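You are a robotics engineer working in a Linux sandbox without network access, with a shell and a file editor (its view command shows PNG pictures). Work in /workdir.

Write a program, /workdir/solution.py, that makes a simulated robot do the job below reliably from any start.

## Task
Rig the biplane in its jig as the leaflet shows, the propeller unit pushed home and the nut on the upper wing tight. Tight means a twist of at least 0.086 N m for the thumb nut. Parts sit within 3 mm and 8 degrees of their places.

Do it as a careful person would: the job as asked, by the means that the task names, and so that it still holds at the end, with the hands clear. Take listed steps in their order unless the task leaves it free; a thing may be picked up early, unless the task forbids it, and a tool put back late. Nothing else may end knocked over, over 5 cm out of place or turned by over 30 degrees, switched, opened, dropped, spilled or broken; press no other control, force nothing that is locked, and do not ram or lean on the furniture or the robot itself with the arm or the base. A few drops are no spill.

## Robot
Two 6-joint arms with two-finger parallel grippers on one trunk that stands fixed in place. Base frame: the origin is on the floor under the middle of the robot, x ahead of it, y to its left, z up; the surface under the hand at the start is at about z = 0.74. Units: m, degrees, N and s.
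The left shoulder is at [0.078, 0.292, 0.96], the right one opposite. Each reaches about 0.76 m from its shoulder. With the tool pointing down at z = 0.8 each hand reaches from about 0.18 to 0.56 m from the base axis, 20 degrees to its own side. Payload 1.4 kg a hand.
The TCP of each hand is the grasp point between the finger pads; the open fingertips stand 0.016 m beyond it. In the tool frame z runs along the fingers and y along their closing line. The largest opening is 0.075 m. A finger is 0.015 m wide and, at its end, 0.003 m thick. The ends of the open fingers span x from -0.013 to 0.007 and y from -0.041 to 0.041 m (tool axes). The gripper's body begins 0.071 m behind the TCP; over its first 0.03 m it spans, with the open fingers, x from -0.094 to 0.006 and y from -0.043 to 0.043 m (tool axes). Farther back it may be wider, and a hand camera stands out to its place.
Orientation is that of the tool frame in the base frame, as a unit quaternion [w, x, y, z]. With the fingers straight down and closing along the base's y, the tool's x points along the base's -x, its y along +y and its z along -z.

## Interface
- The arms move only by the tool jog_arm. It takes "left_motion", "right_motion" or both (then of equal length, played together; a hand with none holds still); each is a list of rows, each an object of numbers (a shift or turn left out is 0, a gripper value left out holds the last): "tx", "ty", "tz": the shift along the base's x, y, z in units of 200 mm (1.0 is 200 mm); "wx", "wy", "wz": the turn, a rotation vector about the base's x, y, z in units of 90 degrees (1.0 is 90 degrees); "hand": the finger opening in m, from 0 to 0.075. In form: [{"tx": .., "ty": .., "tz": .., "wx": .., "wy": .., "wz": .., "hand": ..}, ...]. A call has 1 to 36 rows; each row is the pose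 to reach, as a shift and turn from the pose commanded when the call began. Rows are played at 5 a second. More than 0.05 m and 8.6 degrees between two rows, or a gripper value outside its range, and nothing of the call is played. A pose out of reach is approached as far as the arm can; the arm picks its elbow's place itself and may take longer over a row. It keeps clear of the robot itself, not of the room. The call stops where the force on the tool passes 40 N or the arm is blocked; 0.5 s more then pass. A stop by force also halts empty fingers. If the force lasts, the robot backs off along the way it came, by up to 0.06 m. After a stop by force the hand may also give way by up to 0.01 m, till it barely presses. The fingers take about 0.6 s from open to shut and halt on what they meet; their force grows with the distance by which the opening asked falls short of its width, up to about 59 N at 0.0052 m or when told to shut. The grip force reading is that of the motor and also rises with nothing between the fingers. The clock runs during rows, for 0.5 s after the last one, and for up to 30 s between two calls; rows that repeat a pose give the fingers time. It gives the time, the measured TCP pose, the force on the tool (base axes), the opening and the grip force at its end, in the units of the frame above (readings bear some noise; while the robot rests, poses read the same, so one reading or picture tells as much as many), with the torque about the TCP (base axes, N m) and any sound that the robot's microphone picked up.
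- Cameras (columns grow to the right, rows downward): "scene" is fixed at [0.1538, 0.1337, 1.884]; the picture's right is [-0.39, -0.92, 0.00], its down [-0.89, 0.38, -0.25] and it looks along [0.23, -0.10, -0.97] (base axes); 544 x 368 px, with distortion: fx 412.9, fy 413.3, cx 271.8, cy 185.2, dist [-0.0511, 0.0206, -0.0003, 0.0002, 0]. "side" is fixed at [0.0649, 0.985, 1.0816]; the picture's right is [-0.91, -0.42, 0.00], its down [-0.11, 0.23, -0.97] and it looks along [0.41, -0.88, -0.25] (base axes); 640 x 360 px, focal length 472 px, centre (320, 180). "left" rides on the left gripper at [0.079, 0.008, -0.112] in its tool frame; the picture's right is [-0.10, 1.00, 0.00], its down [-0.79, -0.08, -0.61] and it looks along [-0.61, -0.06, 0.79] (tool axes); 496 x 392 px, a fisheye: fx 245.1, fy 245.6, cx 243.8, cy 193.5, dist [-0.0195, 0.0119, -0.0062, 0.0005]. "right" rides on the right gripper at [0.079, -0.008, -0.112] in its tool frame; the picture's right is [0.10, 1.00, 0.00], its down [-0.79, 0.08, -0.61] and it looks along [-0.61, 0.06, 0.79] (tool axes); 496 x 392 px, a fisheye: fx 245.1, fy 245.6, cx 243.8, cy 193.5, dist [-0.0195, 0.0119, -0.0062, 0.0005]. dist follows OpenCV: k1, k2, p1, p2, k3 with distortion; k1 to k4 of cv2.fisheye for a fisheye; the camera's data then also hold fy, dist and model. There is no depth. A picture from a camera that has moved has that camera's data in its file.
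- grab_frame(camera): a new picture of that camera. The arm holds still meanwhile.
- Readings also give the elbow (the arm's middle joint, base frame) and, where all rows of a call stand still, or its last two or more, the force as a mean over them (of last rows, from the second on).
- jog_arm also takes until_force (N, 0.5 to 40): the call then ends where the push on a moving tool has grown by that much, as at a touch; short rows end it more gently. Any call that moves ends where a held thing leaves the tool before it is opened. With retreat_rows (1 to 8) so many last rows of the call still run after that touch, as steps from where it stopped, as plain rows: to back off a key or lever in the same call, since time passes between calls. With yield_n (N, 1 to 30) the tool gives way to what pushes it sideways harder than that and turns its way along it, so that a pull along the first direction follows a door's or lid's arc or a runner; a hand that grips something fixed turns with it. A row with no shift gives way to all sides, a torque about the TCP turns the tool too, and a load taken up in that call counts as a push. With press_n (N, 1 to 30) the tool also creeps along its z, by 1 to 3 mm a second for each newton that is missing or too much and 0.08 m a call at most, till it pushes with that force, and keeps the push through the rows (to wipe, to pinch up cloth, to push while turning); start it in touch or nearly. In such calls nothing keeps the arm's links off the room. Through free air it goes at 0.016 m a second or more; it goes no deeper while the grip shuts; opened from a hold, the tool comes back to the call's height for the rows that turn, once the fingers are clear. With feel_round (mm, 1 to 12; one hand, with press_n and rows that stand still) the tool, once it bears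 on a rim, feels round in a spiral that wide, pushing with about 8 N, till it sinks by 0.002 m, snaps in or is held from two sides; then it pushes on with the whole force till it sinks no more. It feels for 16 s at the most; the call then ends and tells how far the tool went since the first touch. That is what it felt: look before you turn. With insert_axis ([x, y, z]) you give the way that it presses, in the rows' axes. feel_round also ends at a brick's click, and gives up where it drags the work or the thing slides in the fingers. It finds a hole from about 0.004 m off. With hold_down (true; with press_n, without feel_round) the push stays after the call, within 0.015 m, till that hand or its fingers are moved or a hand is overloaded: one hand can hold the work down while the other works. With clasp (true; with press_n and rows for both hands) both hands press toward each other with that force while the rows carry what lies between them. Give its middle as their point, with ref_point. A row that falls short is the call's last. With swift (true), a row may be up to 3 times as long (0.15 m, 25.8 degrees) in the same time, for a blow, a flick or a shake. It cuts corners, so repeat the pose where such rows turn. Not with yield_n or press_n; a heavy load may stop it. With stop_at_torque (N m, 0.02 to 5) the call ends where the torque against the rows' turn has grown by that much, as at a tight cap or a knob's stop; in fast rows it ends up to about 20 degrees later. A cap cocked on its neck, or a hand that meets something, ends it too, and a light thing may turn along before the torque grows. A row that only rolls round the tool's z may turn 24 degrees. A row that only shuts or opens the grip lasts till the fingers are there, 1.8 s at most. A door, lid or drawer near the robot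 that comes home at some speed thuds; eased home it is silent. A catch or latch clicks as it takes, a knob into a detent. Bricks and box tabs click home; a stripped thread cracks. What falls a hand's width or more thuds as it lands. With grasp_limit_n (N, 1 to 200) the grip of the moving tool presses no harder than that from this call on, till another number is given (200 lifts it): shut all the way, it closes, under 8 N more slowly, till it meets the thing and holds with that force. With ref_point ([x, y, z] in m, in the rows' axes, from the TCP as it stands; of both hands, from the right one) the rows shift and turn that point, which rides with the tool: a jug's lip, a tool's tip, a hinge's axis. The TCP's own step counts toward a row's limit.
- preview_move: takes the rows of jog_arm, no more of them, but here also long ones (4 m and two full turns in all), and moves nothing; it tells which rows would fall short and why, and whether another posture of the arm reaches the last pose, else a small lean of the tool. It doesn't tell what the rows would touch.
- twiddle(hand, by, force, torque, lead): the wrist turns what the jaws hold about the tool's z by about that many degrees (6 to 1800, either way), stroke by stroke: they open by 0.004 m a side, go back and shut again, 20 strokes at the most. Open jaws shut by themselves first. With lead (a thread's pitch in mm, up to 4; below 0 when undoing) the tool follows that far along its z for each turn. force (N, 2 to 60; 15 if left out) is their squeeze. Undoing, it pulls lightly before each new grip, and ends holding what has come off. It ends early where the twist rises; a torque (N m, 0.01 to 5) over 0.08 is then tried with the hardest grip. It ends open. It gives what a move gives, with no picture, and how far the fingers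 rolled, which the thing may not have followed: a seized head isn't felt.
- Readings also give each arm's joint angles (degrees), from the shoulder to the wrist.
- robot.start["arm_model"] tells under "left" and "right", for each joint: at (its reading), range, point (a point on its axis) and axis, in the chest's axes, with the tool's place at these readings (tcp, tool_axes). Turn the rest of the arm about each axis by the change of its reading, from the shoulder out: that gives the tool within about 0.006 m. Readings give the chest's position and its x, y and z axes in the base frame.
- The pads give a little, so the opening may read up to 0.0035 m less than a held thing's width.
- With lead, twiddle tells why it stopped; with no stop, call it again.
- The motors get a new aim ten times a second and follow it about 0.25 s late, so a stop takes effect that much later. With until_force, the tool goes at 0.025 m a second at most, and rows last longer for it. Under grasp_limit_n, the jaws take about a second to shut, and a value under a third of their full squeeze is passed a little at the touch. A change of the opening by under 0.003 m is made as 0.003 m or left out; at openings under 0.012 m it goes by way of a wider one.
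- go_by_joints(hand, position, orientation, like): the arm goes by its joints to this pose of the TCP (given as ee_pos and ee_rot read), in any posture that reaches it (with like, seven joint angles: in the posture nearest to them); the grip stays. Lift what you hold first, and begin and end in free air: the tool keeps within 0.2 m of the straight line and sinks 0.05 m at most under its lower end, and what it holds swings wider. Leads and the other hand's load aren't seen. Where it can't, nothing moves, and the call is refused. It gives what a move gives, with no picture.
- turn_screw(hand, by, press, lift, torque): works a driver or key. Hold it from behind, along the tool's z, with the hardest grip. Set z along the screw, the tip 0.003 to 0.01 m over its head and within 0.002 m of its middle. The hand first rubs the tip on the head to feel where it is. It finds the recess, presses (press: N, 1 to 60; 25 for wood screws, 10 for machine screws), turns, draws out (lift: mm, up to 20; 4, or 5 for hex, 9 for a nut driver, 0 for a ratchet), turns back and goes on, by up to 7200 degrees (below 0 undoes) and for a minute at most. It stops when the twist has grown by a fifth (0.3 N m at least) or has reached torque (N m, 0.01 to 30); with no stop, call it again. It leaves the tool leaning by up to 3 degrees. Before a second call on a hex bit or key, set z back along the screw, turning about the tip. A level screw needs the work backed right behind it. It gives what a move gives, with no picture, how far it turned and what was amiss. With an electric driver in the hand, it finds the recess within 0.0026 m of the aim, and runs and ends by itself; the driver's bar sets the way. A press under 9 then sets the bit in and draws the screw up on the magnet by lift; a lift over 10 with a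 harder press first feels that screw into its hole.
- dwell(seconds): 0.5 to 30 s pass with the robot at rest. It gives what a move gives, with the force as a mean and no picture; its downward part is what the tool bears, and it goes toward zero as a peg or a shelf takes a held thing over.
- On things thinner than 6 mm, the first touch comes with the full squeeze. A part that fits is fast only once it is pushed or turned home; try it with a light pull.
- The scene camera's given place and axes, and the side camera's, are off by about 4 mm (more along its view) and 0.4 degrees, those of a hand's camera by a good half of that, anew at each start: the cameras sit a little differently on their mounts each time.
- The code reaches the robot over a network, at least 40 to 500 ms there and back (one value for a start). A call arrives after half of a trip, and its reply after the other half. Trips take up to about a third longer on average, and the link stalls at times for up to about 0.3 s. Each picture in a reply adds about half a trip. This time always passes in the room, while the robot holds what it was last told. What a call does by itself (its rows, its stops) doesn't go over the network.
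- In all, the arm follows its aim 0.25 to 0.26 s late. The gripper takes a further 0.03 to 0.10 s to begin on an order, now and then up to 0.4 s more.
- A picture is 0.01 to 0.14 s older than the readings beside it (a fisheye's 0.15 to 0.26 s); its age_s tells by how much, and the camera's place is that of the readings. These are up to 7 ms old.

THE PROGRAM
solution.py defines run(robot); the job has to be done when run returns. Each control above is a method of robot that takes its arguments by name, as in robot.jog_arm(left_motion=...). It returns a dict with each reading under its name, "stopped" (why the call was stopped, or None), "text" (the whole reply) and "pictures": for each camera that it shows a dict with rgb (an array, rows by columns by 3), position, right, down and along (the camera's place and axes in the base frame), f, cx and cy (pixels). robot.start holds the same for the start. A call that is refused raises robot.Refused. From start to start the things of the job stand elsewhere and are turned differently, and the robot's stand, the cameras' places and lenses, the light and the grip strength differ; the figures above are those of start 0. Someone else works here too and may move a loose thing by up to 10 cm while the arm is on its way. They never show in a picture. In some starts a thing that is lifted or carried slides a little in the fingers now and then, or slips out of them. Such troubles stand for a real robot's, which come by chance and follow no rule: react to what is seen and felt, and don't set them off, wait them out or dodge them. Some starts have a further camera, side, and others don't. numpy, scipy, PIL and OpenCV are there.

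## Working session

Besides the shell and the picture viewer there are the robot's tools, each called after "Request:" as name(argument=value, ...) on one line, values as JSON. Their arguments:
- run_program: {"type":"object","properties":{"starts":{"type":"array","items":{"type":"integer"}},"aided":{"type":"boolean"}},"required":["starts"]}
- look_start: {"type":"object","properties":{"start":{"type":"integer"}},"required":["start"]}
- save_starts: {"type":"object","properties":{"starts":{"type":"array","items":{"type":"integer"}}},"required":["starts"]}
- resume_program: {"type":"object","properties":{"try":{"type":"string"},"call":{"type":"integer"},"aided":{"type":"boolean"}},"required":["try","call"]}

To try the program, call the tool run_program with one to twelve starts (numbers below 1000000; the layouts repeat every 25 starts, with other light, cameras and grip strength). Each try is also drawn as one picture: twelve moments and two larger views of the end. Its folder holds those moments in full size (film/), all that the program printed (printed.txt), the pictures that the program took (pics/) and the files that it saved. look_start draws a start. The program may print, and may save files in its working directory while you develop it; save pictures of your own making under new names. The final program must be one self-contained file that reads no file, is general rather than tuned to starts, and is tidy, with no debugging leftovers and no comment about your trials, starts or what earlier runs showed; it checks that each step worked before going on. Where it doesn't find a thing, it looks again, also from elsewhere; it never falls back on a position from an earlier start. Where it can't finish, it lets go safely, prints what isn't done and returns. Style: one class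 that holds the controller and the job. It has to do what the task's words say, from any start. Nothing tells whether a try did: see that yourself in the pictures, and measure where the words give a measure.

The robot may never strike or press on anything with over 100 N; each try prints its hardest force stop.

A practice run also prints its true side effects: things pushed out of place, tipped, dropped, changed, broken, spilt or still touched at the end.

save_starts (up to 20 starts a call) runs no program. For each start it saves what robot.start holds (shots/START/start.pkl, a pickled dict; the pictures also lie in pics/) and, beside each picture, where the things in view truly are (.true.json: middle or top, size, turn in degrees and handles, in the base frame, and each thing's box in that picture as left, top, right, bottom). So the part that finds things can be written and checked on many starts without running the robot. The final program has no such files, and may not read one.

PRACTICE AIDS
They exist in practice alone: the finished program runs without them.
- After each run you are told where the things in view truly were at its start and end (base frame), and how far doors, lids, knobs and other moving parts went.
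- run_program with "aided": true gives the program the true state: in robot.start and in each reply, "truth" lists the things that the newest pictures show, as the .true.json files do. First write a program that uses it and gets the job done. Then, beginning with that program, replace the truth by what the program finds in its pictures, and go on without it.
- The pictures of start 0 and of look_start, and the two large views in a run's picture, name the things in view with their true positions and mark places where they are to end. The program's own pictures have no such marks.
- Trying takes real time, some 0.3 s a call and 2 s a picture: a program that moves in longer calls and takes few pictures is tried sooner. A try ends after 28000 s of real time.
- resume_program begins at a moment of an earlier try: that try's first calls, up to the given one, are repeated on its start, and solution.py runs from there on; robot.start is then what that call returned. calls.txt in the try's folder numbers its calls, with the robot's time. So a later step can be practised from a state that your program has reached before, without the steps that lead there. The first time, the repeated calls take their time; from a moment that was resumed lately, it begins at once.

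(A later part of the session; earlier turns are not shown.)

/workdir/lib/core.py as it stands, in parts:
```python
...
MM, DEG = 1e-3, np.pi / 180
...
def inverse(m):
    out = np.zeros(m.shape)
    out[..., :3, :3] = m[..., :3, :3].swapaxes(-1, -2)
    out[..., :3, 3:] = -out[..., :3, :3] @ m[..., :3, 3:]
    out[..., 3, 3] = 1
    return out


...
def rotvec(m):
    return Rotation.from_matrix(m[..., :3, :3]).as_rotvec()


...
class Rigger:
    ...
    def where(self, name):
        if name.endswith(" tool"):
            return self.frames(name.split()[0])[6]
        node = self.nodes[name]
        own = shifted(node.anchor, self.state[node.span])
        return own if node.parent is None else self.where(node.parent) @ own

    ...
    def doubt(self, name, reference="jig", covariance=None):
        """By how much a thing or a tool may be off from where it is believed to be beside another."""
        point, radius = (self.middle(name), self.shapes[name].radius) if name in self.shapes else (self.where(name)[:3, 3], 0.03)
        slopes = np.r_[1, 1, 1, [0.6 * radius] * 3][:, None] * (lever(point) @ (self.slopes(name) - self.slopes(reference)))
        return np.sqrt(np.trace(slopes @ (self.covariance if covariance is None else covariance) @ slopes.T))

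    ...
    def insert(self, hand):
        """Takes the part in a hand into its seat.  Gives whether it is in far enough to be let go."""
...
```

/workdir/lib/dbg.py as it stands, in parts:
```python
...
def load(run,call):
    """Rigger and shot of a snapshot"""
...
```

```bash
cd /workdir; awk -F'[][]' '$2>=0 && $2<=270' runs/048_start614/log.txt | grep -v nudge | cut -c1-230 | head -150
```

```text
[0] env {'OPENBLAS_NUM_THREADS': '1', 'OMP_NUM_THREADS': '1'} 1
[3] search fuselage scene True [  29.11  -81.53   35.97 -172.63   12.      0.12]
[3] search propeller scene True [ -44.9  -364.06   30.87    0.14   -0.01    0.01]
[3] search pylon scene True [ 256.8  -270.7     0.01  121.44   -0.02   -0.03]
[3] search nut scene True [ -15.98 -444.7     9.79  -44.07    0.     90.02]
[4] look left q 0.46 jig 115/0.41 LW 67/0.43 tai 5/0.38 UW 33/0.52 fus 24/0.50
[7] look right q 0.62 jig 103/0.46 tai 3/0.35 fin 5/0.69 LS 4/0.46 RS 7/0.57 UW 7/0.51 fus 60/0.53 pro 30/0.68 nut 11/0.58
[9] look left q 0.62 jig 180/0.61 fus 93/0.59 tai 10/0.73 LS 3/0.77 UW 15/0.89 pro 14/0.52
[11] look left q 0.67 jig 182/0.62 tai 26/0.64 UW 68/0.78 fus 100/0.65 LW 133/0.51 pyl 9/0.81
[13] refit upper wing 0.42 -> 0.65 [1.07 0.19 0.55 0.42 2.01 0.57]
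[13] look left q 0.57 jig 201/0.46 LW 35/0.14 tai 16/0.42 UW 48/0.65 fus 147/0.62 fin 5/0.76 LS 15/0.70 RS 10/0.70 pro 19/0.72 nut 5/0.61
[15] look left q 0.56 jig 149/0.59 LW 205/0.51 tai 37/0.46 fus 16/0.25 UW 106/0.79
[18] look right q 0.59 jig 182/0.52 LW 62/0.35 tai 9/0.51 LS 29/0.72 UW 32/0.69 fus 162/0.58
[20] look right q 0.67 jig 93/0.56 fin 10/0.86 LS 32/0.70 RS 27/0.70 fus 106/0.55 pro 55/0.75 pyl 14/0.79 nut 15/0.45
[22] look right q 0.62 jig 159/0.46 fin 6/0.82 LS 10/0.58 RS 10/0.60 fus 195/0.66 pro 24/0.64 pyl 7/0.52
[25] look right q 0.76 fin 19/0.77 LS 36/0.75 RS 25/0.74 pro 43/0.59
[26] MARK stock clock 70.0 cpu 15 01:15:30
[29] refit upper wing 0.50 -> 0.70 [-0.13 -0.09 -0.29 -0.1  -2.52 -0.48]
[29] look left q 0.50 jig 70/0.57 LW 137/0.29 tai 39/0.55 UW 54/0.70 fus 50/0.70 pro 8/0.63
[29] search lower wing left True [ -70.64  277.29   15.34 -178.29    0.     -1.09]
[32] look left q 0.63 jig 78/0.70 tai 37/0.49 UW 83/0.68 LW 201/0.17
[32] search lower wing left True [-69.91 305.67  14.83 179.85   0.11   0.  ]
[34] look left q 0.60 jig 164/0.51 tai 19/0.59 UW 76/0.70 fus 79/0.63 pyl 3/0.85 LW 190/0.46
[34] inspect lower wing True [-70.18 305.58  14.97 179.99  -0.09  -0.02] doubt 0.8
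[39] look right q 0.54 jig 194/0.51 fus 179/0.58
[39] search fuselage right True [  30.34  -81.1    34.15 -172.07   14.69   -0.13]
[39] inspect fuselage True [  30.28  -81.09   34.12 -172.05   14.6    -0.17] doubt 0.5
[39] plan fuselage right spot 2.6 lean 22 19 at [-17.38   0.    18.83] 7.8s
[43] look right q 0.63 jig 228/0.54 tai 11/0.58 LS 11/0.88 UW 32/0.64 fus 143/0.57 pyl 13/0.82
[44] settle right True [ 0.5  -0.15 -0.64  0.24  0.01 -0.14] in 1
[45] look right q 0.60 jig 225/0.54 tai 11/0.62 LS 4/0.87 UW 29/0.65 fus 154/0.49 pyl 12/0.79
[51] settle right False [ 0.48  0.01 -1.44  0.03  0.18  0.22] in 6
[52] look right q 0.59 jig 224/0.53 tai 13/0.61 UW 23/0.68 fus 142/0.46 pyl 12/0.80
[55] look right q 0.65 jig 218/0.56 tai 12/0.60 LS 6/0.87 UW 26/0.63 pyl 13/0.81 fus 142/0.53
[55] take fuselage True width 25.2 force 26.6 off plan [ 0.27 -0.13 -1.29  0.16  0.18 -0.22]
[58] look right q 0.72 jig 50/0.58 LS 6/0.90 pro 28/0.69 pyl 10/0.80 nut 5/0.46 fus 143/0.67
[59] settle right True [ 0.42  0.08  0.6   0.06 -0.01  0.08] in 1
[62] look right q 0.70 jig 87/0.56 pro 30/0.70 pyl 9/0.75 nut 5/0.60 fus 158/0.70
[62] put_down fuselage True [-105.42 -159.88   28.88  100.67   12.2    -4.53]
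[66] look right q 0.65 jig 160/0.56 tai 6/0.60 fin 11/0.78 LS 11/0.80 RS 16/0.71 UW 15/0.63 fus 214/0.64 pro 37/0.64 pyl 3/0.79 nut 15/0.59
[66] search fuselage right True [-105.45 -159.81   29.04  100.72   12.46   -4.51]
[66] inspect fuselage True [-105.33 -159.77   29.04  100.72   12.45   -4.9 ] doubt 0.5
[66] plan fuselage right seat 0.2 lean 7 18 at [-13.76   0.    19.96] 5.3s
[68] look right q 0.63 jig 97/0.41 LW 22/0.25 tai 9/0.63 fin 32/0.84 LS 28/0.60 RS 40/0.74 UW 7/0.79 fus 82/0.62 pro 102/0.68 pyl 18/0.68 nut 26/0.37
[68] search propeller right True [ -44.14 -364.01   30.29   -0.05   -0.19    0.06]
[68] inspect propeller True [ -44.07 -363.54   29.79   -0.03   -0.12    0.37] doubt 0.9
[68] plan propeller right seat 2.1 lean 27 28 at [-11.29   0.     4.92] 7.9s
[71] look right q 0.67 jig 29/0.52 LS 40/0.67 fus 106/0.66 pyl 34/0.68
[71] search pylon right True [ 255.66 -270.72    0.16  110.32    0.56    0.19]
[71] inspect pylon True [ 255.8  -270.76   -0.31  109.75    1.83    0.54] doubt 1.2
[71] plan pylon right seat 4.2 lean 55 55 at [ 0.   -0.67 16.26] 4.0s
[74] look right q 0.72 jig 86/0.58 fin 14/0.86 LS 34/0.69 RS 27/0.66 UW 5/0.52 fus 93/0.68 pro 64/0.77 pyl 13/0.77 nut 15/0.51
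[74] search nut right True [ -19.55 -442.42    9.54   -8.15    6.86   85.43]
[76] look right q 0.70 jig 11/0.67 fin 21/0.84 LS 23/0.64 RS 14/0.70 pro 122/0.61 nut 23/0.72
[76] inspect nut True [ -19.34 -442.52    8.88   -6.99    6.37   88.48] doubt 0.9
[76] plan nut right seat 4.1 lean 3 82 at [0.   0.   6.17] 4.0s
[80] look left q 0.57 jig 138/0.55 LW 227/0.39 LS 6/0.82 RS 7/0.87 UW 87/0.77 fus 55/0.65 pro 8/0.62
[80] inspect lower wing True [ -70.43  305.24   15.22 -179.95   -0.33   -0.09] doubt 0.5
[80] plan lower wing left seat 0.6 lean 12 12 at [ 0. 85.  2.] 1.0s
[83] look left q 0.46 jig 8/0.85 LW 151/0.31 tai 25/0.27 UW 69/0.70
[84] settle left True [-1.44 -0.55  0.38  0.34  0.13 -0.36] in 1
[85] look left q 0.45 LW 164/0.30 tai 35/0.33 UW 68/0.72
[86] settle left True [-0.36  0.68 -0.28  0.19  0.16 -0.08] in 1
[87] look left q 0.48 LW 152/0.34 tai 33/0.42 UW 66/0.75
[90] look left q 0.56 tai 39/0.38 UW 69/0.63 LW 137/0.32
[90] take lower wing True width 51.1 force 27.2 off plan [-0.    1.07  0.07  0.25  0.   -0.  ]
[93] look left q 0.70 jig 102/0.70 UW 18/0.77 fus 6/0.60 LW 137/0.37
[95] look left q 0.71 jig 105/0.70 UW 17/0.78 fus 6/0.58 LW 134/0.37
[96] look right q 0.68 jig 144/0.50 tai 15/0.63 fin 9/0.80 LS 16/0.82 RS 14/0.74 UW 31/0.68 fus 185/0.72 pro 30/0.73 nut 5/0.67 LW 110/0.51
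[96] MARK ready lower wing clock 292.0 cpu 75 01:21:54
[97] look left q 0.72 jig 105/0.72 UW 17/0.82 fus 6/0.59 LW 138/0.36
[98] look right q 0.68 jig 144/0.51 tai 14/0.64 fin 9/0.80 LS 16/0.83 RS 14/0.74 UW 31/0.68 fus 185/0.72 pro 30/0.70 nut 5/0.65 LW 109/0.50
[98]     miss 9.75 gaps [-6.58 -2.29 22.03 -6.09 -2.29 20.84] rot [-0.62  0.7  -0.26] doubt 0.69
[99]   swing lead 2.29 [-0.01  0.27 -0.13  0.08  0.02 -0.06] sunk 1.75
[100]   swing lead 2.59 [ 0.01  0.49 -0.12  0.08  0.11 -0.05] sunk 3.86
[101]   swing lead 2.89 [-0.    0.47  0.01  0.01  0.11 -0.06] sunk 4.32
[102]   swing lead 3.19 [ 0.01  1.19 -0.13  0.08  0.06 -0.06] sunk 9.90
[104] look left q 0.72 jig 90/0.70 UW 21/0.80 LW 137/0.36
[105] look right q 0.69 jig 142/0.54 tai 13/0.66 fin 9/0.82 LS 16/0.82 RS 14/0.75 UW 30/0.71 fus 184/0.73 pro 30/0.70 nut 5/0.68 LW 113/0.54
[105]     miss 9.90 gaps [-8.97 -0.69 12.14 -8.51 -0.69 12.11] rot [-0.01  1.59 -0.24] doubt 0.59
[107] look left q 0.73 jig 95/0.74 UW 20/0.77 fus 10/0.54 LW 136/0.35
[108] look right q 0.68 jig 145/0.48 tai 14/0.63 fin 9/0.83 LS 15/0.82 RS 14/0.75 UW 32/0.74 fus 184/0.73 pro 29/0.68 nut 5/0.69 LW 108/0.50
[108]     miss 0.64 gaps [ 2.37 -2.24 17.03  2.34 -2.24 16.42] rot [-0.32 -0.59  0.02] doubt 0.54
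[109]   swing lead 2.31 [-0.01  0.15 -0.15  0.16  0.01  0.03] sunk 0.66
[110]   swing lead 2.61 [-0.03  0.07 -0.04  0.07  0.    0.02] sunk 0.50
[111]   swing lead 2.91 [ 0.02  0.8  -0.21  0.2  -0.    0.03] sunk 6.11
[113] look left q 0.74 jig 78/0.74 UW 21/0.78 fus 6/0.61 LW 139/0.37
[114] look right q 0.68 jig 148/0.50 tai 14/0.62 fin 9/0.82 LS 15/0.82 RS 14/0.73 UW 31/0.71 fus 183/0.73 pro 29/0.68 nut 5/0.64 LW 108/0.53
[114]     miss 0.58 gaps [ 0.79 -1.11 10.72  0.74 -1.11 10.88] rot [0.08 0.05 0.02] doubt 0.51
[116] look left q 0.75 jig 81/0.75 UW 21/0.80 fus 6/0.61 LW 139/0.38
[117] look right q 0.68 jig 148/0.51 tai 14/0.61 fin 9/0.82 LS 15/0.83 RS 14/0.74 UW 32/0.70 fus 183/0.73 pro 29/0.73 nut 5/0.68 LW 111/0.55
[117]     miss 0.44 gaps [ 0.46 -0.85 10.75  1.09 -0.85 10.98] rot [ 0.12 -0.15 -0.33] doubt 0.48
[118]   swing lead 2.31 [-0.04  0.03  0.03  0.01  0.03 -0.08] sunk 0.49
[119]   swing lead 2.61 [ 0.03  0.41 -0.1   0.11 -0.03 -0.01] sunk 3.10
[120]   swing lead 2.91 [ 0.04  0.33  0.09 -0.   -0.03 -0.  ] sunk 3.27
[121]   swing lead 3.21 [-0.03  0.51 -0.09  0.01  0.02 -0.07] sunk 4.07
[122]   swing lead 3.51 [-0.06  0.57 -0.19  0.1  -0.01 -0.07] sunk 4.10
[123]   swing lead 3.81 [-0.03  0.54 -0.1   0.01 -0.   -0.06] sunk 4.25
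[125] look left q 0.77 jig 75/0.78 UW 21/0.80 LW 139/0.39
[126] look right q 0.68 jig 143/0.54 tai 14/0.61 fin 9/0.77 LS 15/0.82 RS 14/0.74 UW 31/0.67 fus 181/0.72 pro 29/0.68 nut 5/0.68 LW 108/0.51
[126]     swung gaps [ 0.23 -0.44  8.22  0.7  -0.44  8.09] rot [-0.07  0.11 -0.25] doubt 0.47
[129] look left q 0.76 jig 74/0.77 UW 21/0.80 fus 4/0.61 LW 140/0.39
[130] look right q 0.69 jig 144/0.53 tai 14/0.61 fin 8/0.78 LS 15/0.83 RS 14/0.76 UW 31/0.70 fus 180/0.74 pro 28/0.69 nut 5/0.68 LW 109/0.49
[130]     shaken gaps [ 1.19 -0.5   8.65  0.79 -0.5   8.06] rot [-0.31  0.25  0.21] doubt 0.46
[132] look left q 0.76 jig 86/0.76 UW 21/0.78 fus 5/0.65 LW 138/0.37
[133] look right q 0.68 jig 146/0.49 tai 14/0.61 fin 8/0.78 LS 15/0.81 RS 14/0.74 UW 32/0.69 fus 181/0.73 pro 28/0.70 nut 5/0.68 LW 109/0.50
[133]     miss 2.54 gaps [ 1.31  0.56 17.04  0.8   0.56 16.59] rot [-0.23 -0.2   0.27] doubt 0.44
[134]   swing lead 2.31 [ 0.09  0.12 -0.12  0.07  0.01  0.01] sunk 0.52
[135]   swing lead 2.61 [ 0.05  0.69 -0.2   0.21  0.01  0.  ] sunk 5.19
[137] look left q 0.77 jig 77/0.77 UW 22/0.81 fus 3/0.80 LW 140/0.39
[138] look right q 0.69 jig 150/0.52 tai 14/0.62 fin 8/0.77 LS 15/0.82 RS 14/0.74 UW 30/0.71 fus 181/0.74 pro 28/0.72 nut 5/0.66 LW 109/0.53
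[138]     miss 2.66 gaps [-0.15  1.44 11.91 -0.62  1.44 11.89] rot [-0.01  0.31  0.24] doubt 0.44
[140] look left q 0.76 jig 88/0.77 UW 20/0.77 fus 8/0.54 LW 137/0.38
[141] look right q 0.68 jig 141/0.50 tai 14/0.61 fin 8/0.76 LS 15/0.82 RS 14/0.76 UW 32/0.72 fus 181/0.73 pro 28/0.71 nut 5/0.67 LW 107/0.51
[141]     miss 1.99 gaps [ 3.2  -2.   14.04  3.08 -2.02 12.33] rot [-0.89 -0.51  0.07] doubt 0.43
[143] look left q 0.75 jig 85/0.76 UW 21/0.78 fus 5/0.63 LW 138/0.38
[144] look right q 0.69 jig 142/0.51 tai 14/0.62 fin 8/0.76 LS 15/0.83 RS 14/0.75 UW 31/0.71 fus 181/0.74 pro 28/0.71 nut 5/0.68 LW 106/0.51
[144]     miss 0.71 gaps [ 0.72 -0.48 13.56  0.98 -0.48 12.28] rot [-0.67 -0.05 -0.14] doubt 0.43
[146] look left q 0.77 jig 83/0.77 UW 21/0.80 fus 5/0.63 LW 138/0.39
[147] look right q 0.69 jig 141/0.51 tai 14/0.61 fin 8/0.78 LS 15/0.82 RS 13/0.80 UW 32/0.70 fus 181/0.73 pro 28/0.67 nut 5/0.65 LW 109/0.54
[147]     miss 0.24 gaps [ 1.47 -1.02 13.72  1.68 -1.03 12.32] rot [-0.73 -0.3  -0.11] doubt 0.42
[148]   swing lead 2.31 [ 0.06  0.04  0.03  0.02 -0.04  0.09] sunk 0.50
[149]   swing lead 2.61 [ 0.04  0.54  0.07  0.05 -0.02  0.03] sunk 5.07
[150]   swing lead 2.91 [ 0.03  0.61 -0.05  0.13 -0.03  0.03] sunk 5.11
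[151]   swing lead 3.21 [ 0.06  0.65 -0.12  0.17 -0.04  0.04] sunk 5.19
[152]   swing lead 3.51 [ 0.04  0.53  0.13  0.03 -0.05  0.04] sunk 5.28
[153]   swing lead 3.81 [ 0.    0.71 -0.17  0.22  0.01  0.08] sunk 5.52
[154]   swing lead 4.11 [-0.    0.56  0.09  0.04  0.    0.08] sunk 5.40
[156] look left q 0.77 jig 72/0.77 UW 22/0.79 LW 140/0.37
[157] look right q 0.69 jig 143/0.52 tai 14/0.62 fin 8/0.78 LS 15/0.82 RS 14/0.80 UW 31/0.70 fus 179/0.73 pro 28/0.69 nut 6/0.68 LW 109/0.52
[157]     swung gaps [ 0.37 -0.13  9.19  0.48 -0.14  7.99] rot [-0.62  0.17 -0.06] doubt 0.42
[160] look left q 0.76 jig 68/0.78 UW 21/0.78 fus 4/0.55 LW 138/0.37
[161] look right q 0.69 jig 142/0.53 tai 14/0.61 fin 8/0.78 LS 15/0.81 RS 13/0.80 UW 30/0.69 fus 179/0.73 pro 28/0.66 nut 6/0.64 LW 109/0.50
[161]     shaken gaps [ 1.46 -0.1   9.45  0.65 -0.12  7.97] rot [-0.77  0.28  0.42] doubt 0.42
[163] look left q 0.74 jig 82/0.74 UW 21/0.81 LW 140/0.39
[164] look right q 0.69 jig 145/0.54 tai 14/0.61 fin 9/0.78 LS 15/0.81 RS 13/0.79 UW 30/0.70 fus 179/0.73 pro 28/0.71 nut 5/0.64 LW 109/0.50
[164]     miss 3.75 gaps [-2.42 -0.15 13.06 -2.12 -0.15 13.11] rot [ 0.03  0.12 -0.15] doubt 0.41
[166] look left q 0.75 jig 80/0.75 UW 21/0.79 fus 4/0.58 LW 138/0.39
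[167] look right q 0.68 jig 141/0.52 tai 14/0.61 fin 9/0.78 LS 15/0.80 RS 13/0.79 UW 31/0.70 fus 179/0.73 pro 28/0.68 nut 5/0.64 LW 106/0.47
[167]     miss 1.34 gaps [ 0.18 -0.52 13.24  0.19 -0.52 13.29] rot [ 0.03 -0.54 -0.01] doubt 0.41
[169] look left q 0.76 jig 77/0.77 UW 21/0.80 fus 5/0.65 LW 139/0.38
[170] look right q 0.69 jig 136/0.50 tai 14/0.61 fin 9/0.78 LS 15/0.81 RS 14/0.80 UW 32/0.69 fus 179/0.73 pro 28/0.72 nut 6/0.69 LW 112/0.49
[170]     miss 0.61 gaps [ 1.6  -0.42 13.15  1.59 -0.42 13.28] rot [ 0.07 -0.95  0.01] doubt 0.41
[172] look left q 0.75 jig 78/0.75 UW 21/0.78 fus 5/0.64 LW 137/0.39
[173] look right q 0.68 jig 136/0.50 tai 14/0.61 fin 9/0.78 LS 15/0.82 RS 14/0.80 UW 32/0.70 fus 179/0.72 pro 29/0.71 nut 5/0.68 LW 112/0.48
[173]     miss 0.39 gaps [ 1.54 -0.65 13.33  1.43 -0.65 13.34] rot [ 0.01 -0.91  0.06] doubt 0.41
[174]   swing lead 2.31 [ 0.01  0.07 -0.02  0.09  0.01  0.01] sunk 0.55
[175]   swing lead 2.61 [ 0.01  0.04  0.25 -0.03  0.02  0.01] sunk 1.59
[176]   swing lead 2.91 [-0.03  0.65  0.02  0.04  0.02 -0.04] sunk 5.83
[177]   swing lead 3.21 [-0.04  0.59  0.15 -0.05  0.02 -0.05] sunk 5.98
```

```bash
cd /workdir; cat src/z_dev.py | head -120; cat tools/sn.py
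```

```text
# ======================================================= development harness
import os, pickle, time, traceback, json
np.set_printoptions(precision=2, suppress=True, linewidth=200)
SHORT = {"lower wing": "LW", "upper wing": "UW", "left strut": "LS", "right strut": "RS"}
KEEP_OUT = ("robot", "shapes", "pieces")


def log(*a):
    with open("log.txt", "a") as f:
        print("[%d]" % Spy.calls, *a, file=f)


def ypr(m):
    return Rotation.from_matrix(m[:3, :3]).as_euler("ZYX", degrees=True)


def mmdeg(v):
    return np.r_[v[:3] / MM, v[3:] / DEG]


class Spy:
    calls = 0

    def __init__(s, robot):
        s._r, s.start, s.Refused, s.last = robot, robot.start, robot.Refused, robot.start

    def __getattr__(s, k):
        f = getattr(s._r, k)

        def call(**kw):
            Spy.calls += 1
            try:
                reply = f(**kw)
            except s.Refused as e:
                log("REFUSED", k, str(e)[:300])
                raise
            if k != "grab_frame":
                s.last = reply
            if "sound" in reply["text"].lower() or "heard" in reply["text"].lower():
                log("SOUND", [line for line in reply["text"].split("\n") if "sound" in line.lower() or "heard" in line.lower()])
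            if reply.get("stopped") or "out of reach" in reply["text"]:
                log("STOP", k, reply["stopped"] or "out of reach")
            with open("replies.pkl", "ab") as g:
                pickle.dump((Spy.calls, k, kw, {a: b for a, b in reply.items() if a != "pictures"}), g)
            return reply
        return call


class Dev(Rigger):
    def memory(self):
        return {k: v for k, v in vars(self).items() if k not in KEEP_OUT}

    def snap(self, shot):
        os.makedirs("snaps", exist_ok=True)
        light = Bag(**{**vars(shot), "image": shot.image.astype(np.uint8)})
        memory = {**self.memory(), "covariance": self.covariance.astype(np.float32)}
        pickle.dump((memory, light), open("snaps/%04d.pkl" % shot.call, "wb"))

    def shoot(self, camera):
        shot = super().shoot(camera)
        shot.call = Spy.calls
        self.snap(shot)
        return shot

    def look(self, camera, *a, **k):
        t = time.process_time()
        shot = super().look(camera, *a, **k)
        self.snap(shot)
        log("look", camera, "q %.2f" % (shot.quality or 0), " ".join("%s %d/%.2f" % (SHORT.get(n, n[:3]), s.count, s.fit) for n, s in shot.seen.items() if s.count > 3 and (n in PARTS or n == "jig")))
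        return shot

    def search(self, shot, name, *a, **k):
        found = super().search(shot, name, *a, **k)
        log("search", name, shot.camera, found, *((self.relative(name),) if found else ()))
        self.snap(shot)
        return found

    def settle(self, hand, goal, tolerance):
        c = Spy.calls
        done = super().settle(hand, goal, tolerance)
        log("settle", hand, done, mmdeg(difference(goal, self.where(hand + " tool"))), "in %d" % (Spy.calls - c))
        return done

    def travel(self, hand, goal, *a):
        t = time.process_time()
        done = super().travel(hand, goal, *a)
        if not done or time.process_time() - t > 3:
            log("travel", hand, done, goal / DEG, "%.1fs" % (time.process_time() - t))
        return done

    def nudge(self, hand, step):
        q = self.arms[hand].q
        super().nudge(hand, step)
        log("      nudge", step / DEG, "got", (self.arms[hand].q - q) / DEG)

    def refit(self, shot, name):
        before, place = shot.seen[name].fit, self.where(name)
        super().refit(shot, name)
        if shot.seen[name].fit != before:
            log("refit", name, "%.2f -> %.2f" % (before, shot.seen[name].fit), mmdeg(difference(self.where(name), place)))

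    def show(self, name, tag=""):
        log("   ", tag, "gaps", (self.gaps(name) / MM).ravel(), "rot", rotvec(inverse(self.seat_of(name)) @ self.where(name)) / DEG, "doubt %.2f" % (self.doubt(name, SEATS[name].on) / MM))

    def plan(self, name, *a, **k):
        t = time.process_time()
        p = super().plan(name, *a, **k)
        if p is None:
            log("plan", name, "NONE")
        else:
            log("plan", name, HANDS[p.hand], p.goal, "%.1f" % p.total, "lean %.0f %.0f" % tuple(np.degrees(np.arccos(-(m @ p.tool)[2, 2])) for m in (p.start, p.end)),
                "at", p.centre / MM, "%.1fs" % (time.process_time() - t))
        return p

    def take(self, name, carry):
        done = super().take(name, carry)
        hand = HANDS[carry.hand]
        log("take", name, done, "width %.1f" % (self.arms[hand].width / MM), "force", self.robot.last[hand + "_finger_force"],
"""sn.py run cols scale call[:name[:half_mm]]... -> v/a.png ; 'all' for every snapshot; suffix ! = no dots"""
import sys; sys.path.insert(0,'/workdir/lib')
from dbg import *
import os; os.path.exists('/workdir/v/a.png') and os.remove('/workdir/v/a.png')
run,cols,scale=sys.argv[1],int(sys.argv[2]),float(sys.argv[3]); items=sys.argv[4:]
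if items==['all']: items=list(map(str,snaps(run)))
ims=[]
for it in items:
    dots=not it.endswith('!'); a=it.rstrip('!').split(':'); r,shot=load(run,a[0])
    if len(a)==1: ims.append(draw(r,shot,scale,text='%s %s'%(a[0],shot.camera),dots=dots))
    else:
        nm=a[1].replace('_',' '); off=np.array(eval(a[3]))*MM if len(a)>3 else None
        p=apply(r.where(nm),off) if off is not None else r.where(nm)[:3,3] if nm.endswith('tool') else r.middle(nm)
        ims.append(around(r,shot,p,float(a[2])*MM if len(a)>2 else .05,int(400*scale),text='%s %s'%(a[0],shot.camera),dots=dots))
cv2.imwrite('/workdir/v/a.png',tile(ims,cols))
```

```bash
cd /workdir; python3 tools/sn.py 048_start614 3 1.2 34 80 87 93 125 126:lower_wing:110 && echo ok; ls runs/048_start614 | head -20; cat runs/048_start614/printed.txt | head -40
```

```text
ok
calls.txt
film
film.png
log.txt
marks
pics
printed.txt
replies.pkl
snaps
solution.py
start.pkl
Not done: lower wing not fitted, fuselage not fitted, tailplane not fitted, fin not fitted, propeller not fitted, pylon not fitted, left strut not fitted, right strut not fitted, upper wing not fitted, nut not fitted, nut not tight, the lower wing didn't go in
```

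View /workdir/v/a.png

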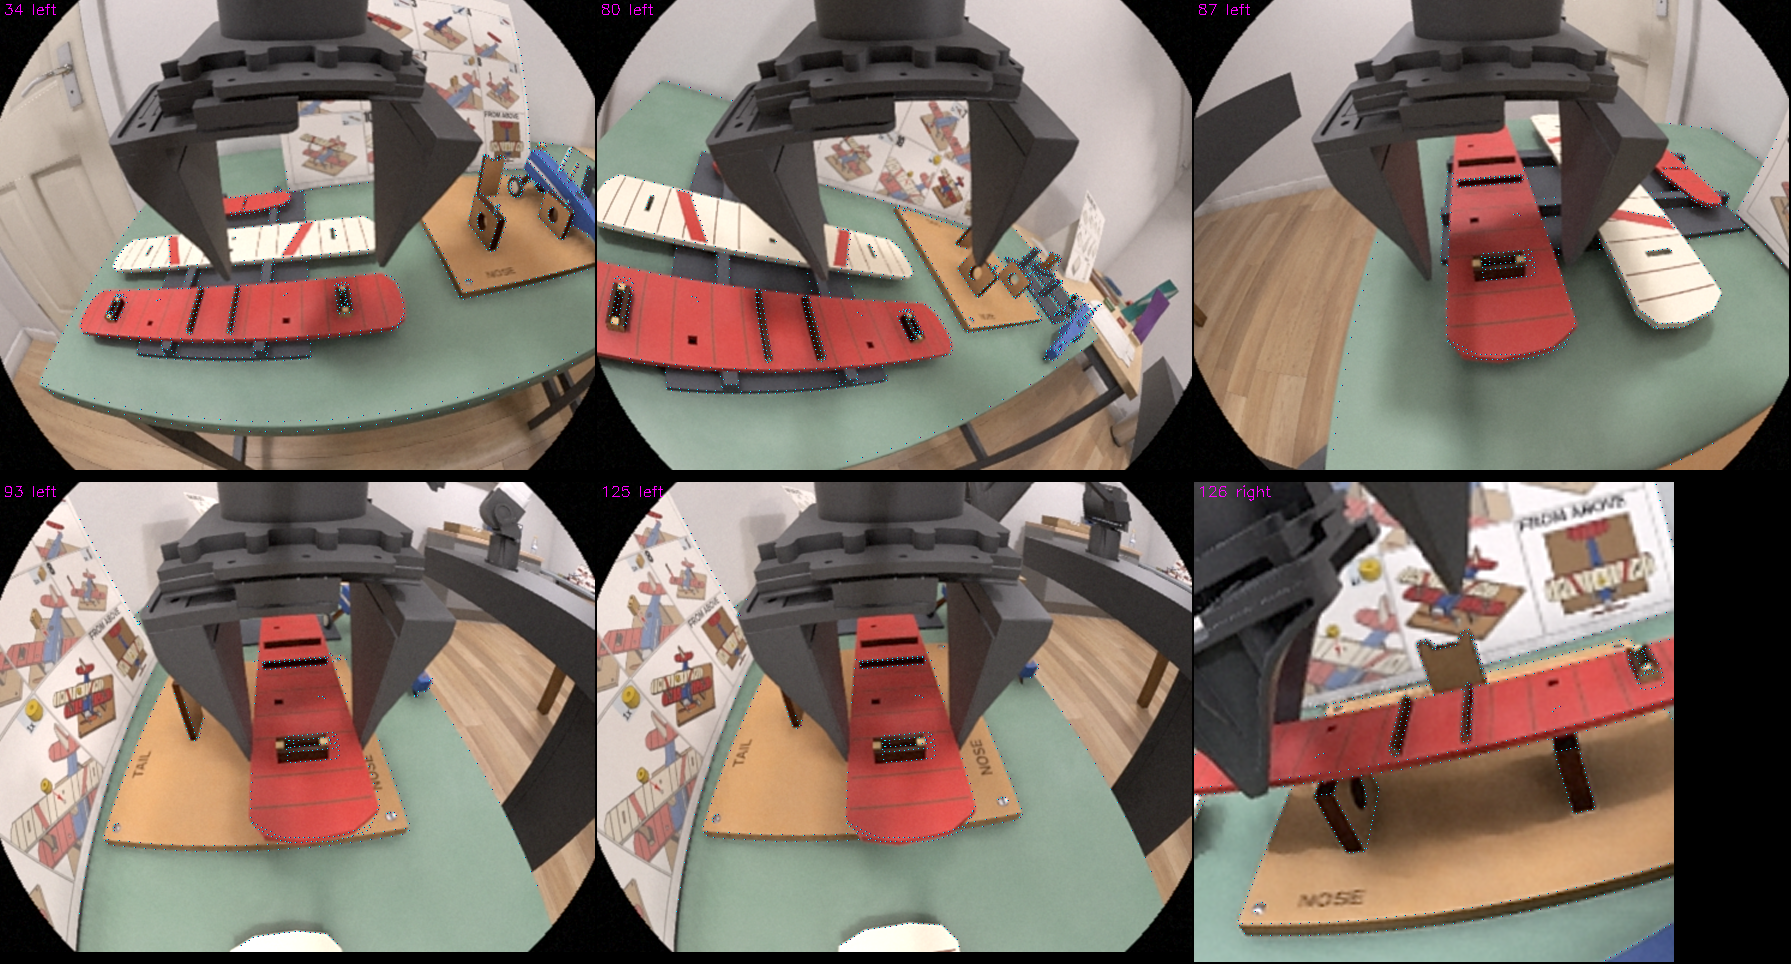

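```bash
cd /workdir; export OMP_NUM_THREADS=1 OPENBLAS_NUM_THREADS=1; cat lib/dbg.py | head -60; cat > /tmp/w1.py <<'E'
import sys; sys.path.insert(0,'/workdir/lib')
from dbg import *
run='048_start614'
for c in (3,4,7,11,13,15,18,29,32):
    try: r,shot=load(run,c)
    except Exception as e: print(c,e); continue
    m=inverse(r.where('rack'))@r.where('lower wing')
    print(c,shot.camera,m[:3,3]/MM,rotvec(m)/DEG,'doubt %.2f'%(r.doubt('lower wing')/MM), (inverse(r.where('jig'))@r.where('rack'))[:3,3]/MM)
E
python3 /tmp/w1.py; python3 tools/sn.py 048_start614 3 1.2 3:lower_wing:150 4 11 13 15 29; ls shots | head -50
```

```text
import sys,pickle,time,glob; sys.path.insert(0,'/workdir/lib'); sys.path.insert(0,'/workdir/tools')
from core import *
np.set_printoptions(precision=2,suppress=True,linewidth=170)
def tile(ims,cols):
    H=max(i.shape[0] for i in ims); W=max(i.shape[1] for i in ims)
    ims=[cv2.copyMakeBorder(i,0,H-i.shape[0]+2,0,W-i.shape[1]+2,0) for i in ims]
    while len(ims)%cols: ims.append(np.zeros_like(ims[0]))
    return np.vstack([np.hstack(ims[r:r+cols]) for r in range(0,len(ims),cols)])
def draw(r,shot,scale=1.5,box=None,names=None,gamma=.8,text='',dots=True):
    im=shot.image[...,::-1]; x0,y0,x1,y1=box or (0,0,im.shape[1],im.shape[0])
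    im=cv2.copyMakeBorder(im,400,400,400,400,0)[y0+400:y1+400,x0+400:x1+400]
    im=np.clip((np.maximum(im,0)/max(np.percentile(im,99.5),1))**gamma*255,0,255).astype(np.uint8); im=cv2.resize(im,None,fx=scale,fy=scale,interpolation=cv2.INTER_CUBIC)
    if dots:
        e=r.edges_of(shot.camera,names or r.present,max(1,5/scale))
        for u in (e.pixel-[x0,y0]+.5)*scale-.5:
            if 1<=u[0]<im.shape[1]-1 and 0<=u[1]<im.shape[0]-1: im[int(round(u[1])),int(round(u[0]))]=(255,255,0); im[int(round(u[1])),int(round(u[0]))-1]=(90,0,90)
    if shot.camera in HANDS: im=im[::-1,::-1].copy()
    cv2.putText(im,text,(3,14),0,0.5,(255,0,255),1); return im
def around(r,shot,point,half=.04,size=400,**kw):
    P=apply(inverse(r.where(shot.camera)),point); u=np.clip(np.round(project(shot.lens,P)).astype(int),-100,650); h=int(np.clip(half/norm(P)*shot.lens.focal[0],8,240))
    return draw(r,shot,size/(2*h),(u[0]-h,u[1]-h,u[0]+h,u[1]+h),**kw)
class Still:
    def __init__(s,i): s.start=pickle.load(open(f'/workdir/shots/{i}/start.pkl','rb'))
    def grab_frame(s,camera): return s.start
def ypr(m):
    return Rotation.from_matrix(m[:3,:3]).as_euler('ZYX',degrees=True)

def load(run,call):
    """Rigger and shot of a snapshot"""
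    run=glob.glob('/workdir/runs/%s*'%run)[0]
    if not hasattr(load,'r'): load.r=Rigger(Still(0))
    r=Rigger.__new__(Rigger); vars(r).update(vars(load.r))
    mem,shot=pickle.load(open(f'{run}/snaps/{int(call):04d}.pkl','rb')); vars(r).update(mem); r.covariance=r.covariance.astype(float); shot.image=shot.image.astype(np.float32)
    import os
    for n in filter(None,os.environ.get('RE','').replace('_',' ').split(',')):
        if n in r.present:
            for _ in range(2): r.loosen(n,six(1,1.5)); r.fit(shot,[n],0)
            if os.environ.get('SAY') and n in shot.seen: print(call,n,'%.0f %.2f'%(shot.seen[n].count,shot.seen[n].fit))
    return r,shot
def mark_of(run,call):
    run=glob.glob('/workdir/runs/%s*'%run)[0]
    r=Rigger(Still(0)); vars(r).update(pickle.load(open(f'{run}/marks/{int(call):04d}.pkl','rb'))); return r
def snaps(run): return sorted(int(f[-8:-4]) for f in glob.glob('/workdir/runs/%s*/snaps/*.pkl'%run))
def replies(run):
    out=[]
    with open(glob.glob('/workdir/runs/%s*'%run)[0]+'/replies.pkl','rb') as f:
        while True:
            try: out.append(pickle.load(f))
            except EOFError: return out
def mmdeg(v): return np.r_[v[:3]/MM,v[3:]/DEG]
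3 scene [-0.42 -0.42 14.8 ] [ 0.03 -0.13  0.2 ] doubt 2.48 [-68.76 305.59   0.  ]
4 left [-1.28 -1.4  14.91] [-0.51  0.41  0.38] doubt 1.73 [-68.16 306.58  -0.01]
7 right [-1.28 -1.39 14.89] [-0.46  0.43  0.41] doubt 1.63 [-68.13 306.49   0.01]
11 left [-0.83 -0.26 15.2 ] [-0.22  0.26  0.03] doubt 0.98 [-69.54 305.29  -0.  ]
13 left [-0.85 -0.26 15.16] [-0.28  0.26 -0.01] doubt 0.93 [-69.55 305.33   0.08]
15 left [-0.24 -0.07 15.17] [-0.05  0.23  0.06] doubt 0.73 [-69.94 305.13   0.16]
18 right [-0.22 -0.05 15.11] [-0.04  0.24  0.06] doubt 0.71 [-69.98 305.09   0.16]
29 left [ -0.56 -27.81  15.2 ] [  -0.03    1.68 -178.3 ] doubt 5.53 [-70.09 305.1    0.15]
32 left [ 0.3   0.42 14.69] [ -0.17   0.02 179.87] doubt 5.44 [-70.21 305.26   0.14]
0
1
10
11
12
13
14
15
16
17
18
19
2
20
21
22
23
24
25
26
27
3
4
5
50
51
6
7
8
9
```

View /workdir/v/a.png

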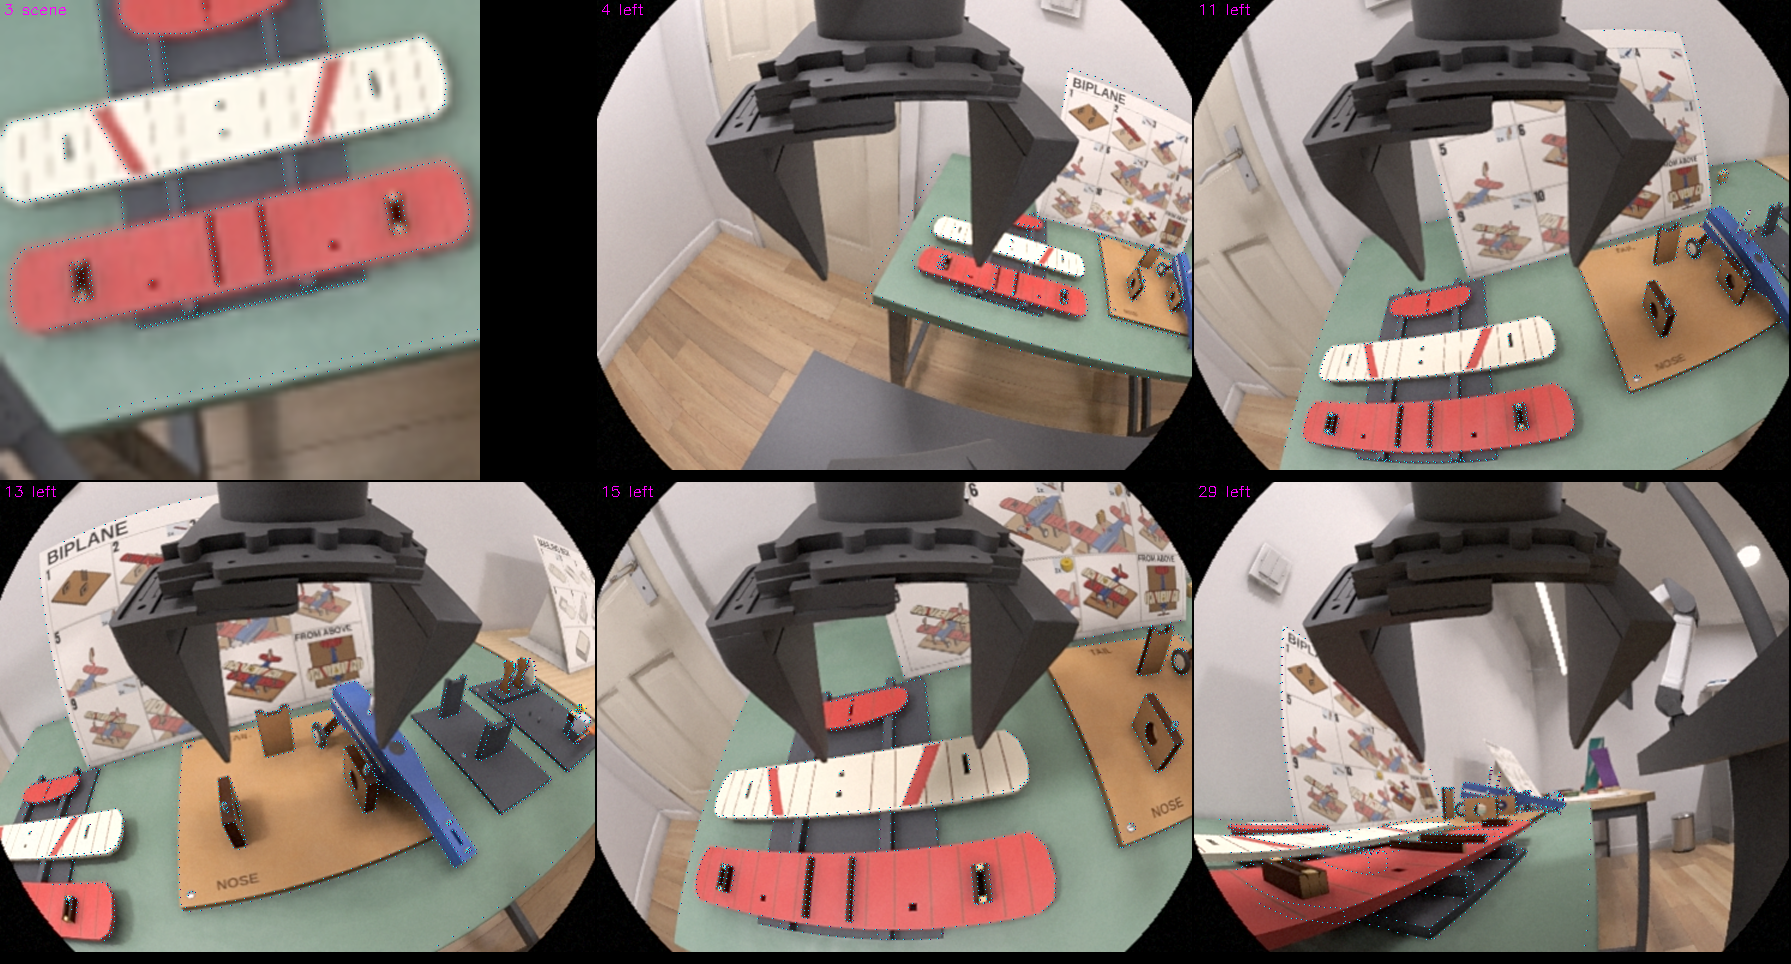

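```bash
cd /workdir; sed -n '/def viewpoints/,$p' src/f_move.py; for r in runs/048_*; do echo $r $(awk -F'[][]' '$2<=26' $r/log.txt | grep -o 'LW [0-9]*/[0-9.]*' | tr '\n' ' '); done; grep -c "search lower wing\|search upper wing\|search tailplane\|search fin\|search left strut\|search right strut" runs/04[678]_*/log.txt | grep -v ':0'
```

```text
    def viewpoints(self, hand, target, names, reference="jig", distances=(0.13, 0.22), across=0 * X):
        """Free postures for a hand's camera to look at a point, those first that would tell most about some things
        and that look across any axis given."""
        unknown = [] if "fuselage" in self.present else [(build([box(-150, 330, -460, 300, 0, 100, "grey")]), self.where("bench"))]
        n, arm, terrain = 2500, self.arms[hand], self.terrain(extra=unknown)
        offset = target - arm.base[:3, 3]
        turns = (turned(Z, np.arctan2(offset[1], offset[0])) @ turned(Y, self.rng.uniform(10, 120, n) * DEG)
                 @ turned(Z, self.rng.uniform(-70, 70, n) * DEG) @ turned(X, self.rng.uniform(-115, 115, n) * DEG) @ FLANGE)
        rays = unit(np.c_[self.rng.uniform(-0.45, 0.45, n), self.rng.uniform(-0.65, -0.15, n), np.ones(n)])
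        local = apply(self.nodes[hand].anchor, rays * self.rng.uniform(*distances, n)[:, None])
        turns[:, :3, 3] = target - (turns[:, :3, :3] @ local[..., None])[..., 0]
        q = self.reach(hand, turns)
        q = q[joint_room(q) > 4 * DEG][:900]
        q = q[self.fits(hand, q, terrain, 0.014 + min(2 * self.doubt(hand + " tool"), 0.03))][:150]
        q = q[self.apart(hand, q, 0.04)][:30]
        along = unit(apply(self.frames(hand, q)[:, 6], self.nodes[hand].anchor[:3, 3]) - target) @ across
        return q[np.argsort(self.doubts_from(hand, q, target, names, reference) * (1 + 0.04 * norm(q - arm.q) + 5 * along**2))]

    def doubts_from(self, hand, postures, target, names, reference):
        """The doubt about some things near a point that would be left after a look from each posture."""
        nearby = [name for name in self.present if name in names + [reference]
                  or name not in ("bench", "leaflet") and norm(self.middle(name) - target) < 0.2]
        arm, doubts = self.arms[hand], []
        here, state, covariance = arm.q, self.state, self.covariance
        for posture in postures:
            self.state, self.covariance, arm.q = state.copy(), covariance.copy(), here
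            self.assume(hand, posture)
            learnt = self.forecast(hand, nearby)
            doubts.append(sum(self.doubt(name, reference, learnt) for name in names))
        self.state, self.covariance, arm.q = state, covariance, here
        return np.array(doubts)

    def forecast(self, camera, names):
        """The covariance that a picture of these things would leave."""
        edges = self.edges_of(camera, names, 10)
        if not len(edges.depth):
            return self.covariance
        rows = self.edge_rows(camera, edges)[2]
        weighted = rows.T * np.minimum(edges.contrast / 0.5, 1)**2 / self.edge_noise(camera, edges)
        return np.linalg.solve(np.eye(len(self.state)) + self.covariance @ weighted @ rows, self.covariance)

    def view(self, hand, target, names, **options):
        """Brings a hand's camera to a good place for a look at a point.  Gives whether it got there."""
        if self.arms[hand].load is None:
            self.set_jaws(hand, OPEN)
        return any(self.travel(hand, q) for q in self.viewpoints(hand, target, names, **options)[:4])

runs/048_start602 LW 56/0.53 LW 18/0.50 LW 164/0.40 LW 164/0.57 LW 60/0.32 LW 53/0.27
runs/048_start604 LW 65/0.43 LW 157/0.42 LW 234/0.51 LW 73/0.43
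runs/048_start607 LW 74/0.51 LW 150/0.38 LW 61/0.42 LW 202/0.52 LW 63/0.36
runs/048_start609 LW 65/0.52 LW 141/0.55 LW 101/0.60 LW 35/0.47
runs/048_start611 LW 74/0.53 LW 90/0.57 LW 136/0.40 LW 135/0.38 LW 163/0.52 LW 29/0.38
runs/048_start613 LW 61/0.56 LW 23/0.73 LW 133/0.39 LW 100/0.60 LW 16/0.46
runs/048_start614 LW 67/0.43 LW 133/0.51 LW 35/0.14 LW 205/0.51 LW 62/0.35
runs/048_start615 LW 66/0.55 LW 94/0.70 LW 164/0.58 LW 133/0.56 LW 25/0.23
runs/048_start616 LW 57/0.51 LW 3/0.47 LW 8/0.87 LW 155/0.36 LW 175/0.51 LW 11/0.64
runs/048_start617 LW 58/0.45 LW 8/0.88 LW 131/0.42 LW 5/0.88 LW 106/0.60 LW 28/0.35
runs/048_start622 LW 65/0.51 LW 3/0.39 LW 156/0.30 LW 172/0.55 LW 67/0.29 LW 4/0.35
runs/048_start623 LW 51/0.57 LW 18/0.53 LW 5/0.92 LW 153/0.41 LW 64/0.47 LW 124/0.34 LW 37/0.42
runs/046_start402/log.txt:4
runs/046_start421/log.txt:1
runs/046_start422/log.txt:1
runs/047_start514/log.txt:67
runs/047_start515/log.txt:172
runs/047_start517/log.txt:9
runs/048_start609/log.txt:189
runs/048_start613/log.txt:218
runs/048_start614/log.txt:2
```

```bash
cd /workdir; cat src/c_vision.py | sed -n '1,251p' | grep -n "def \|PAINTS" ; sed -n '/^def match/,/^def best_step/p' src/c_vision.py; grep -n "PAINTS = " -A6 src/b_models.py; sed -n '/^def lower_wing/,/^def upper_wing/p' src/b_models.py;  sed -n '/^def strut/,/^def /p' src/b_models.py
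```

```text
3:def lens_of(picture):
9:def camera_pose(picture):
14:def project(lens, points):
31:def rays_of(lens, pixels):
45:def in_picture(lens, pixels):
50:def cones(centres, radii, rays):
57:def cast(bodies, eye, rays):
86:def subset(bag, keep):
90:def joined(one, other):
94:def tone(colour):
98:def chroma(tones):
102:def edge_points(shape, own, lens, spacing):
123:def outline(bodies, wanted, lens, eye, spacing, ignored, motley):
142:def match(image, edges, reach, tint):
170:def choose(edges, moved, sigma):
178:def edge_slopes(lens, eye, points, normals):
186:def best_step(edges, slopes, covariance, rng):
211:def height_map(bodies):
237:def height_at(terrain, points, radius=0.0):
def match(image, edges, reach, tint):
    """Adds to edge points the likeliest steps of colour along their normals, and how well these fit."""
    step, gap = (0.5, 3) if reach < 10 else (1.0, 2)
    along = np.arange(-reach - (gap + 1) * step, reach + (gap + 1.1) * step, step)
    points = edges.pixel[:, None] + along[:, None] * edges.normal[:, None]
    aside = (edges.normal[:, ::-1] * [1, -1] * np.clip(edges.length / 5, 0.3, 1.3)[:, None])[:, None]
    profile = sum(cv2.remap(image, (points + k * aside).astype(np.float32), None, cv2.INTER_CUBIC, borderMode=cv2.BORDER_REPLICATE)
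                  for k in (-1, 0, 1)) / 3
    light = np.maximum(profile, 1)**1.5
    grain = 10.5 * np.cbrt((light[:, 2 * gap:] + light[:, :-2 * gap]).mean(2) / 2)[:, 1:-1]
    slope = norm(light[:, gap + 1:1 - gap] - light[:, gap - 1:-gap - 1]) / (2 * step)
    before, here, after = slope[:, :-2], slope[:, 1:-1], slope[:, 2:]
    offsets = along[gap + 1:-gap - 1] + step * 0.5 * (before - after) / np.minimum(before - 2 * here + after, -1e-6)
    strength = ((here >= before) & (here > after)) * here**2 / (here**2 + grain**2)
    peaks = np.argsort(-strength, 1)[:, :max(4, int(reach / 2))]
    rows = np.arange(len(peaks))[:, None]
    seen = tone(np.stack([profile[rows, peaks + 1], profile[rows, peaks + 1 + 2 * gap]], 2)) - tint
    known = ~np.isnan(edges.sides[:, None, :, 0])
    expected = np.nan_to_num(edges.sides)[:, None]
    rise = 0.8 * (expected[:, :, 1] - expected[:, :, 0])
    miss, vivid = seen[:, :, 1] - seen[:, :, 0] - rise, norm(chroma(rise))
    cost = (norm(chroma(miss)) / (0.09 + 0.35 * vivid))**2 + (miss.mean(2) / (0.3 + 0.35 * np.abs(rise.mean(2))))**2
    each = (norm(chroma(seen - expected)) / (0.2 + 0.3 * vivid[..., None]))**2 + ((seen - expected).mean(3) / 0.7)**2
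    cost = np.where(known.all(2), cost + 0.4 * each.sum(2), 1 + (each * known).sum(2))
    edges.offsets, edges.scores = offsets[rows, peaks], strength[rows, peaks] * np.exp(-cost / 2)
    return edges


def choose(edges, moved, sigma):
    """How far edge points that have moved along their normals are from their steps, and how surely."""
    miss = edges.offsets - moved[:, None]
    odds = edges.scores * np.exp(-0.5 * (miss / sigma)**2)
    total = odds.sum(1)
    return (odds * miss).sum(1) / (total + 1e-12), total / (total + 0.08)


def edge_slopes(lens, eye, points, normals):
    """Pixels of points, and how they move along their normals as the points move about the origin."""
    local = apply(inverse(eye), points)
    pixels = project(lens, local + 1e-5 * np.vstack([0 * X, X, Y, Z])[:, None])
    slope = ((pixels[1:] - pixels[0]) * normals).sum(2).T / 1e-5 @ eye[:3, :3].T
    return pixels[0], np.c_[slope, np.cross(points, slope)]


def best_step(edges, slopes, covariance, rng):
3:PAINTS = dict(
4-    green=(100, 140, 112), mdf=(200, 145, 85), burnt=(62, 34, 20), grey=(66, 66, 74), red=(205, 62, 55),
5-    cream=(240, 235, 210), blue=(52, 92, 190), birch=(215, 180, 120), walnut=(130, 75, 35), yellow=(225, 195, 40),
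6-    steel=(190, 190, 195), orange=(225, 110, 35), black=(40, 40, 42), hole=(30, 22, 20), paper=(225, 222, 215),
7-    robot=(80, 77, 77))
8-BOTH = (-1, 1)
9-
def lower_wing():
    top, middle, span, long, inner, socket, slot, wide = 4, -2, 96, 11.5, 8.2, 11, 2, 5
    solids = [wing("red")]
    for k in BOTH:
        solids += [box(-22, 22, k * 14.7, k * 17.1, top, 8.8, "burnt"), mark(oblong(-12, k * 55, 2.2, 2.2), top, "hole")]
        for j in BOTH:
            solids += [box(middle - long, middle + long, k * span + j * slot, k * span + j * wide, top, socket, "burnt"),
                       box(middle + j * inner, middle + j * long, k * span - slot, k * span + slot, top, socket, "birch", "burnt")]
    return solids


def upper_wing():
def strut():
    tab, wide, waist, foot, lower, upper, head = 8, 11.2, 6, 11, 24.2, 41, 53.9
    pieces = [[(6, 0), (tab, 2), (tab, foot)], [(wide, foot), (wide, 15.3), (waist, lower)], [(waist, lower), (waist, upper)],
              [(waist, upper), (wide, 50.5), (wide, head)], [(tab, head), (tab, 57.4), (6.3, 59.6)]]
    return [prism([(k * w, z) for w, z in piece for k in BOTH], -1.5, 1.5, "walnut", "burnt", 1) for piece in pieces]


def fin():
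```

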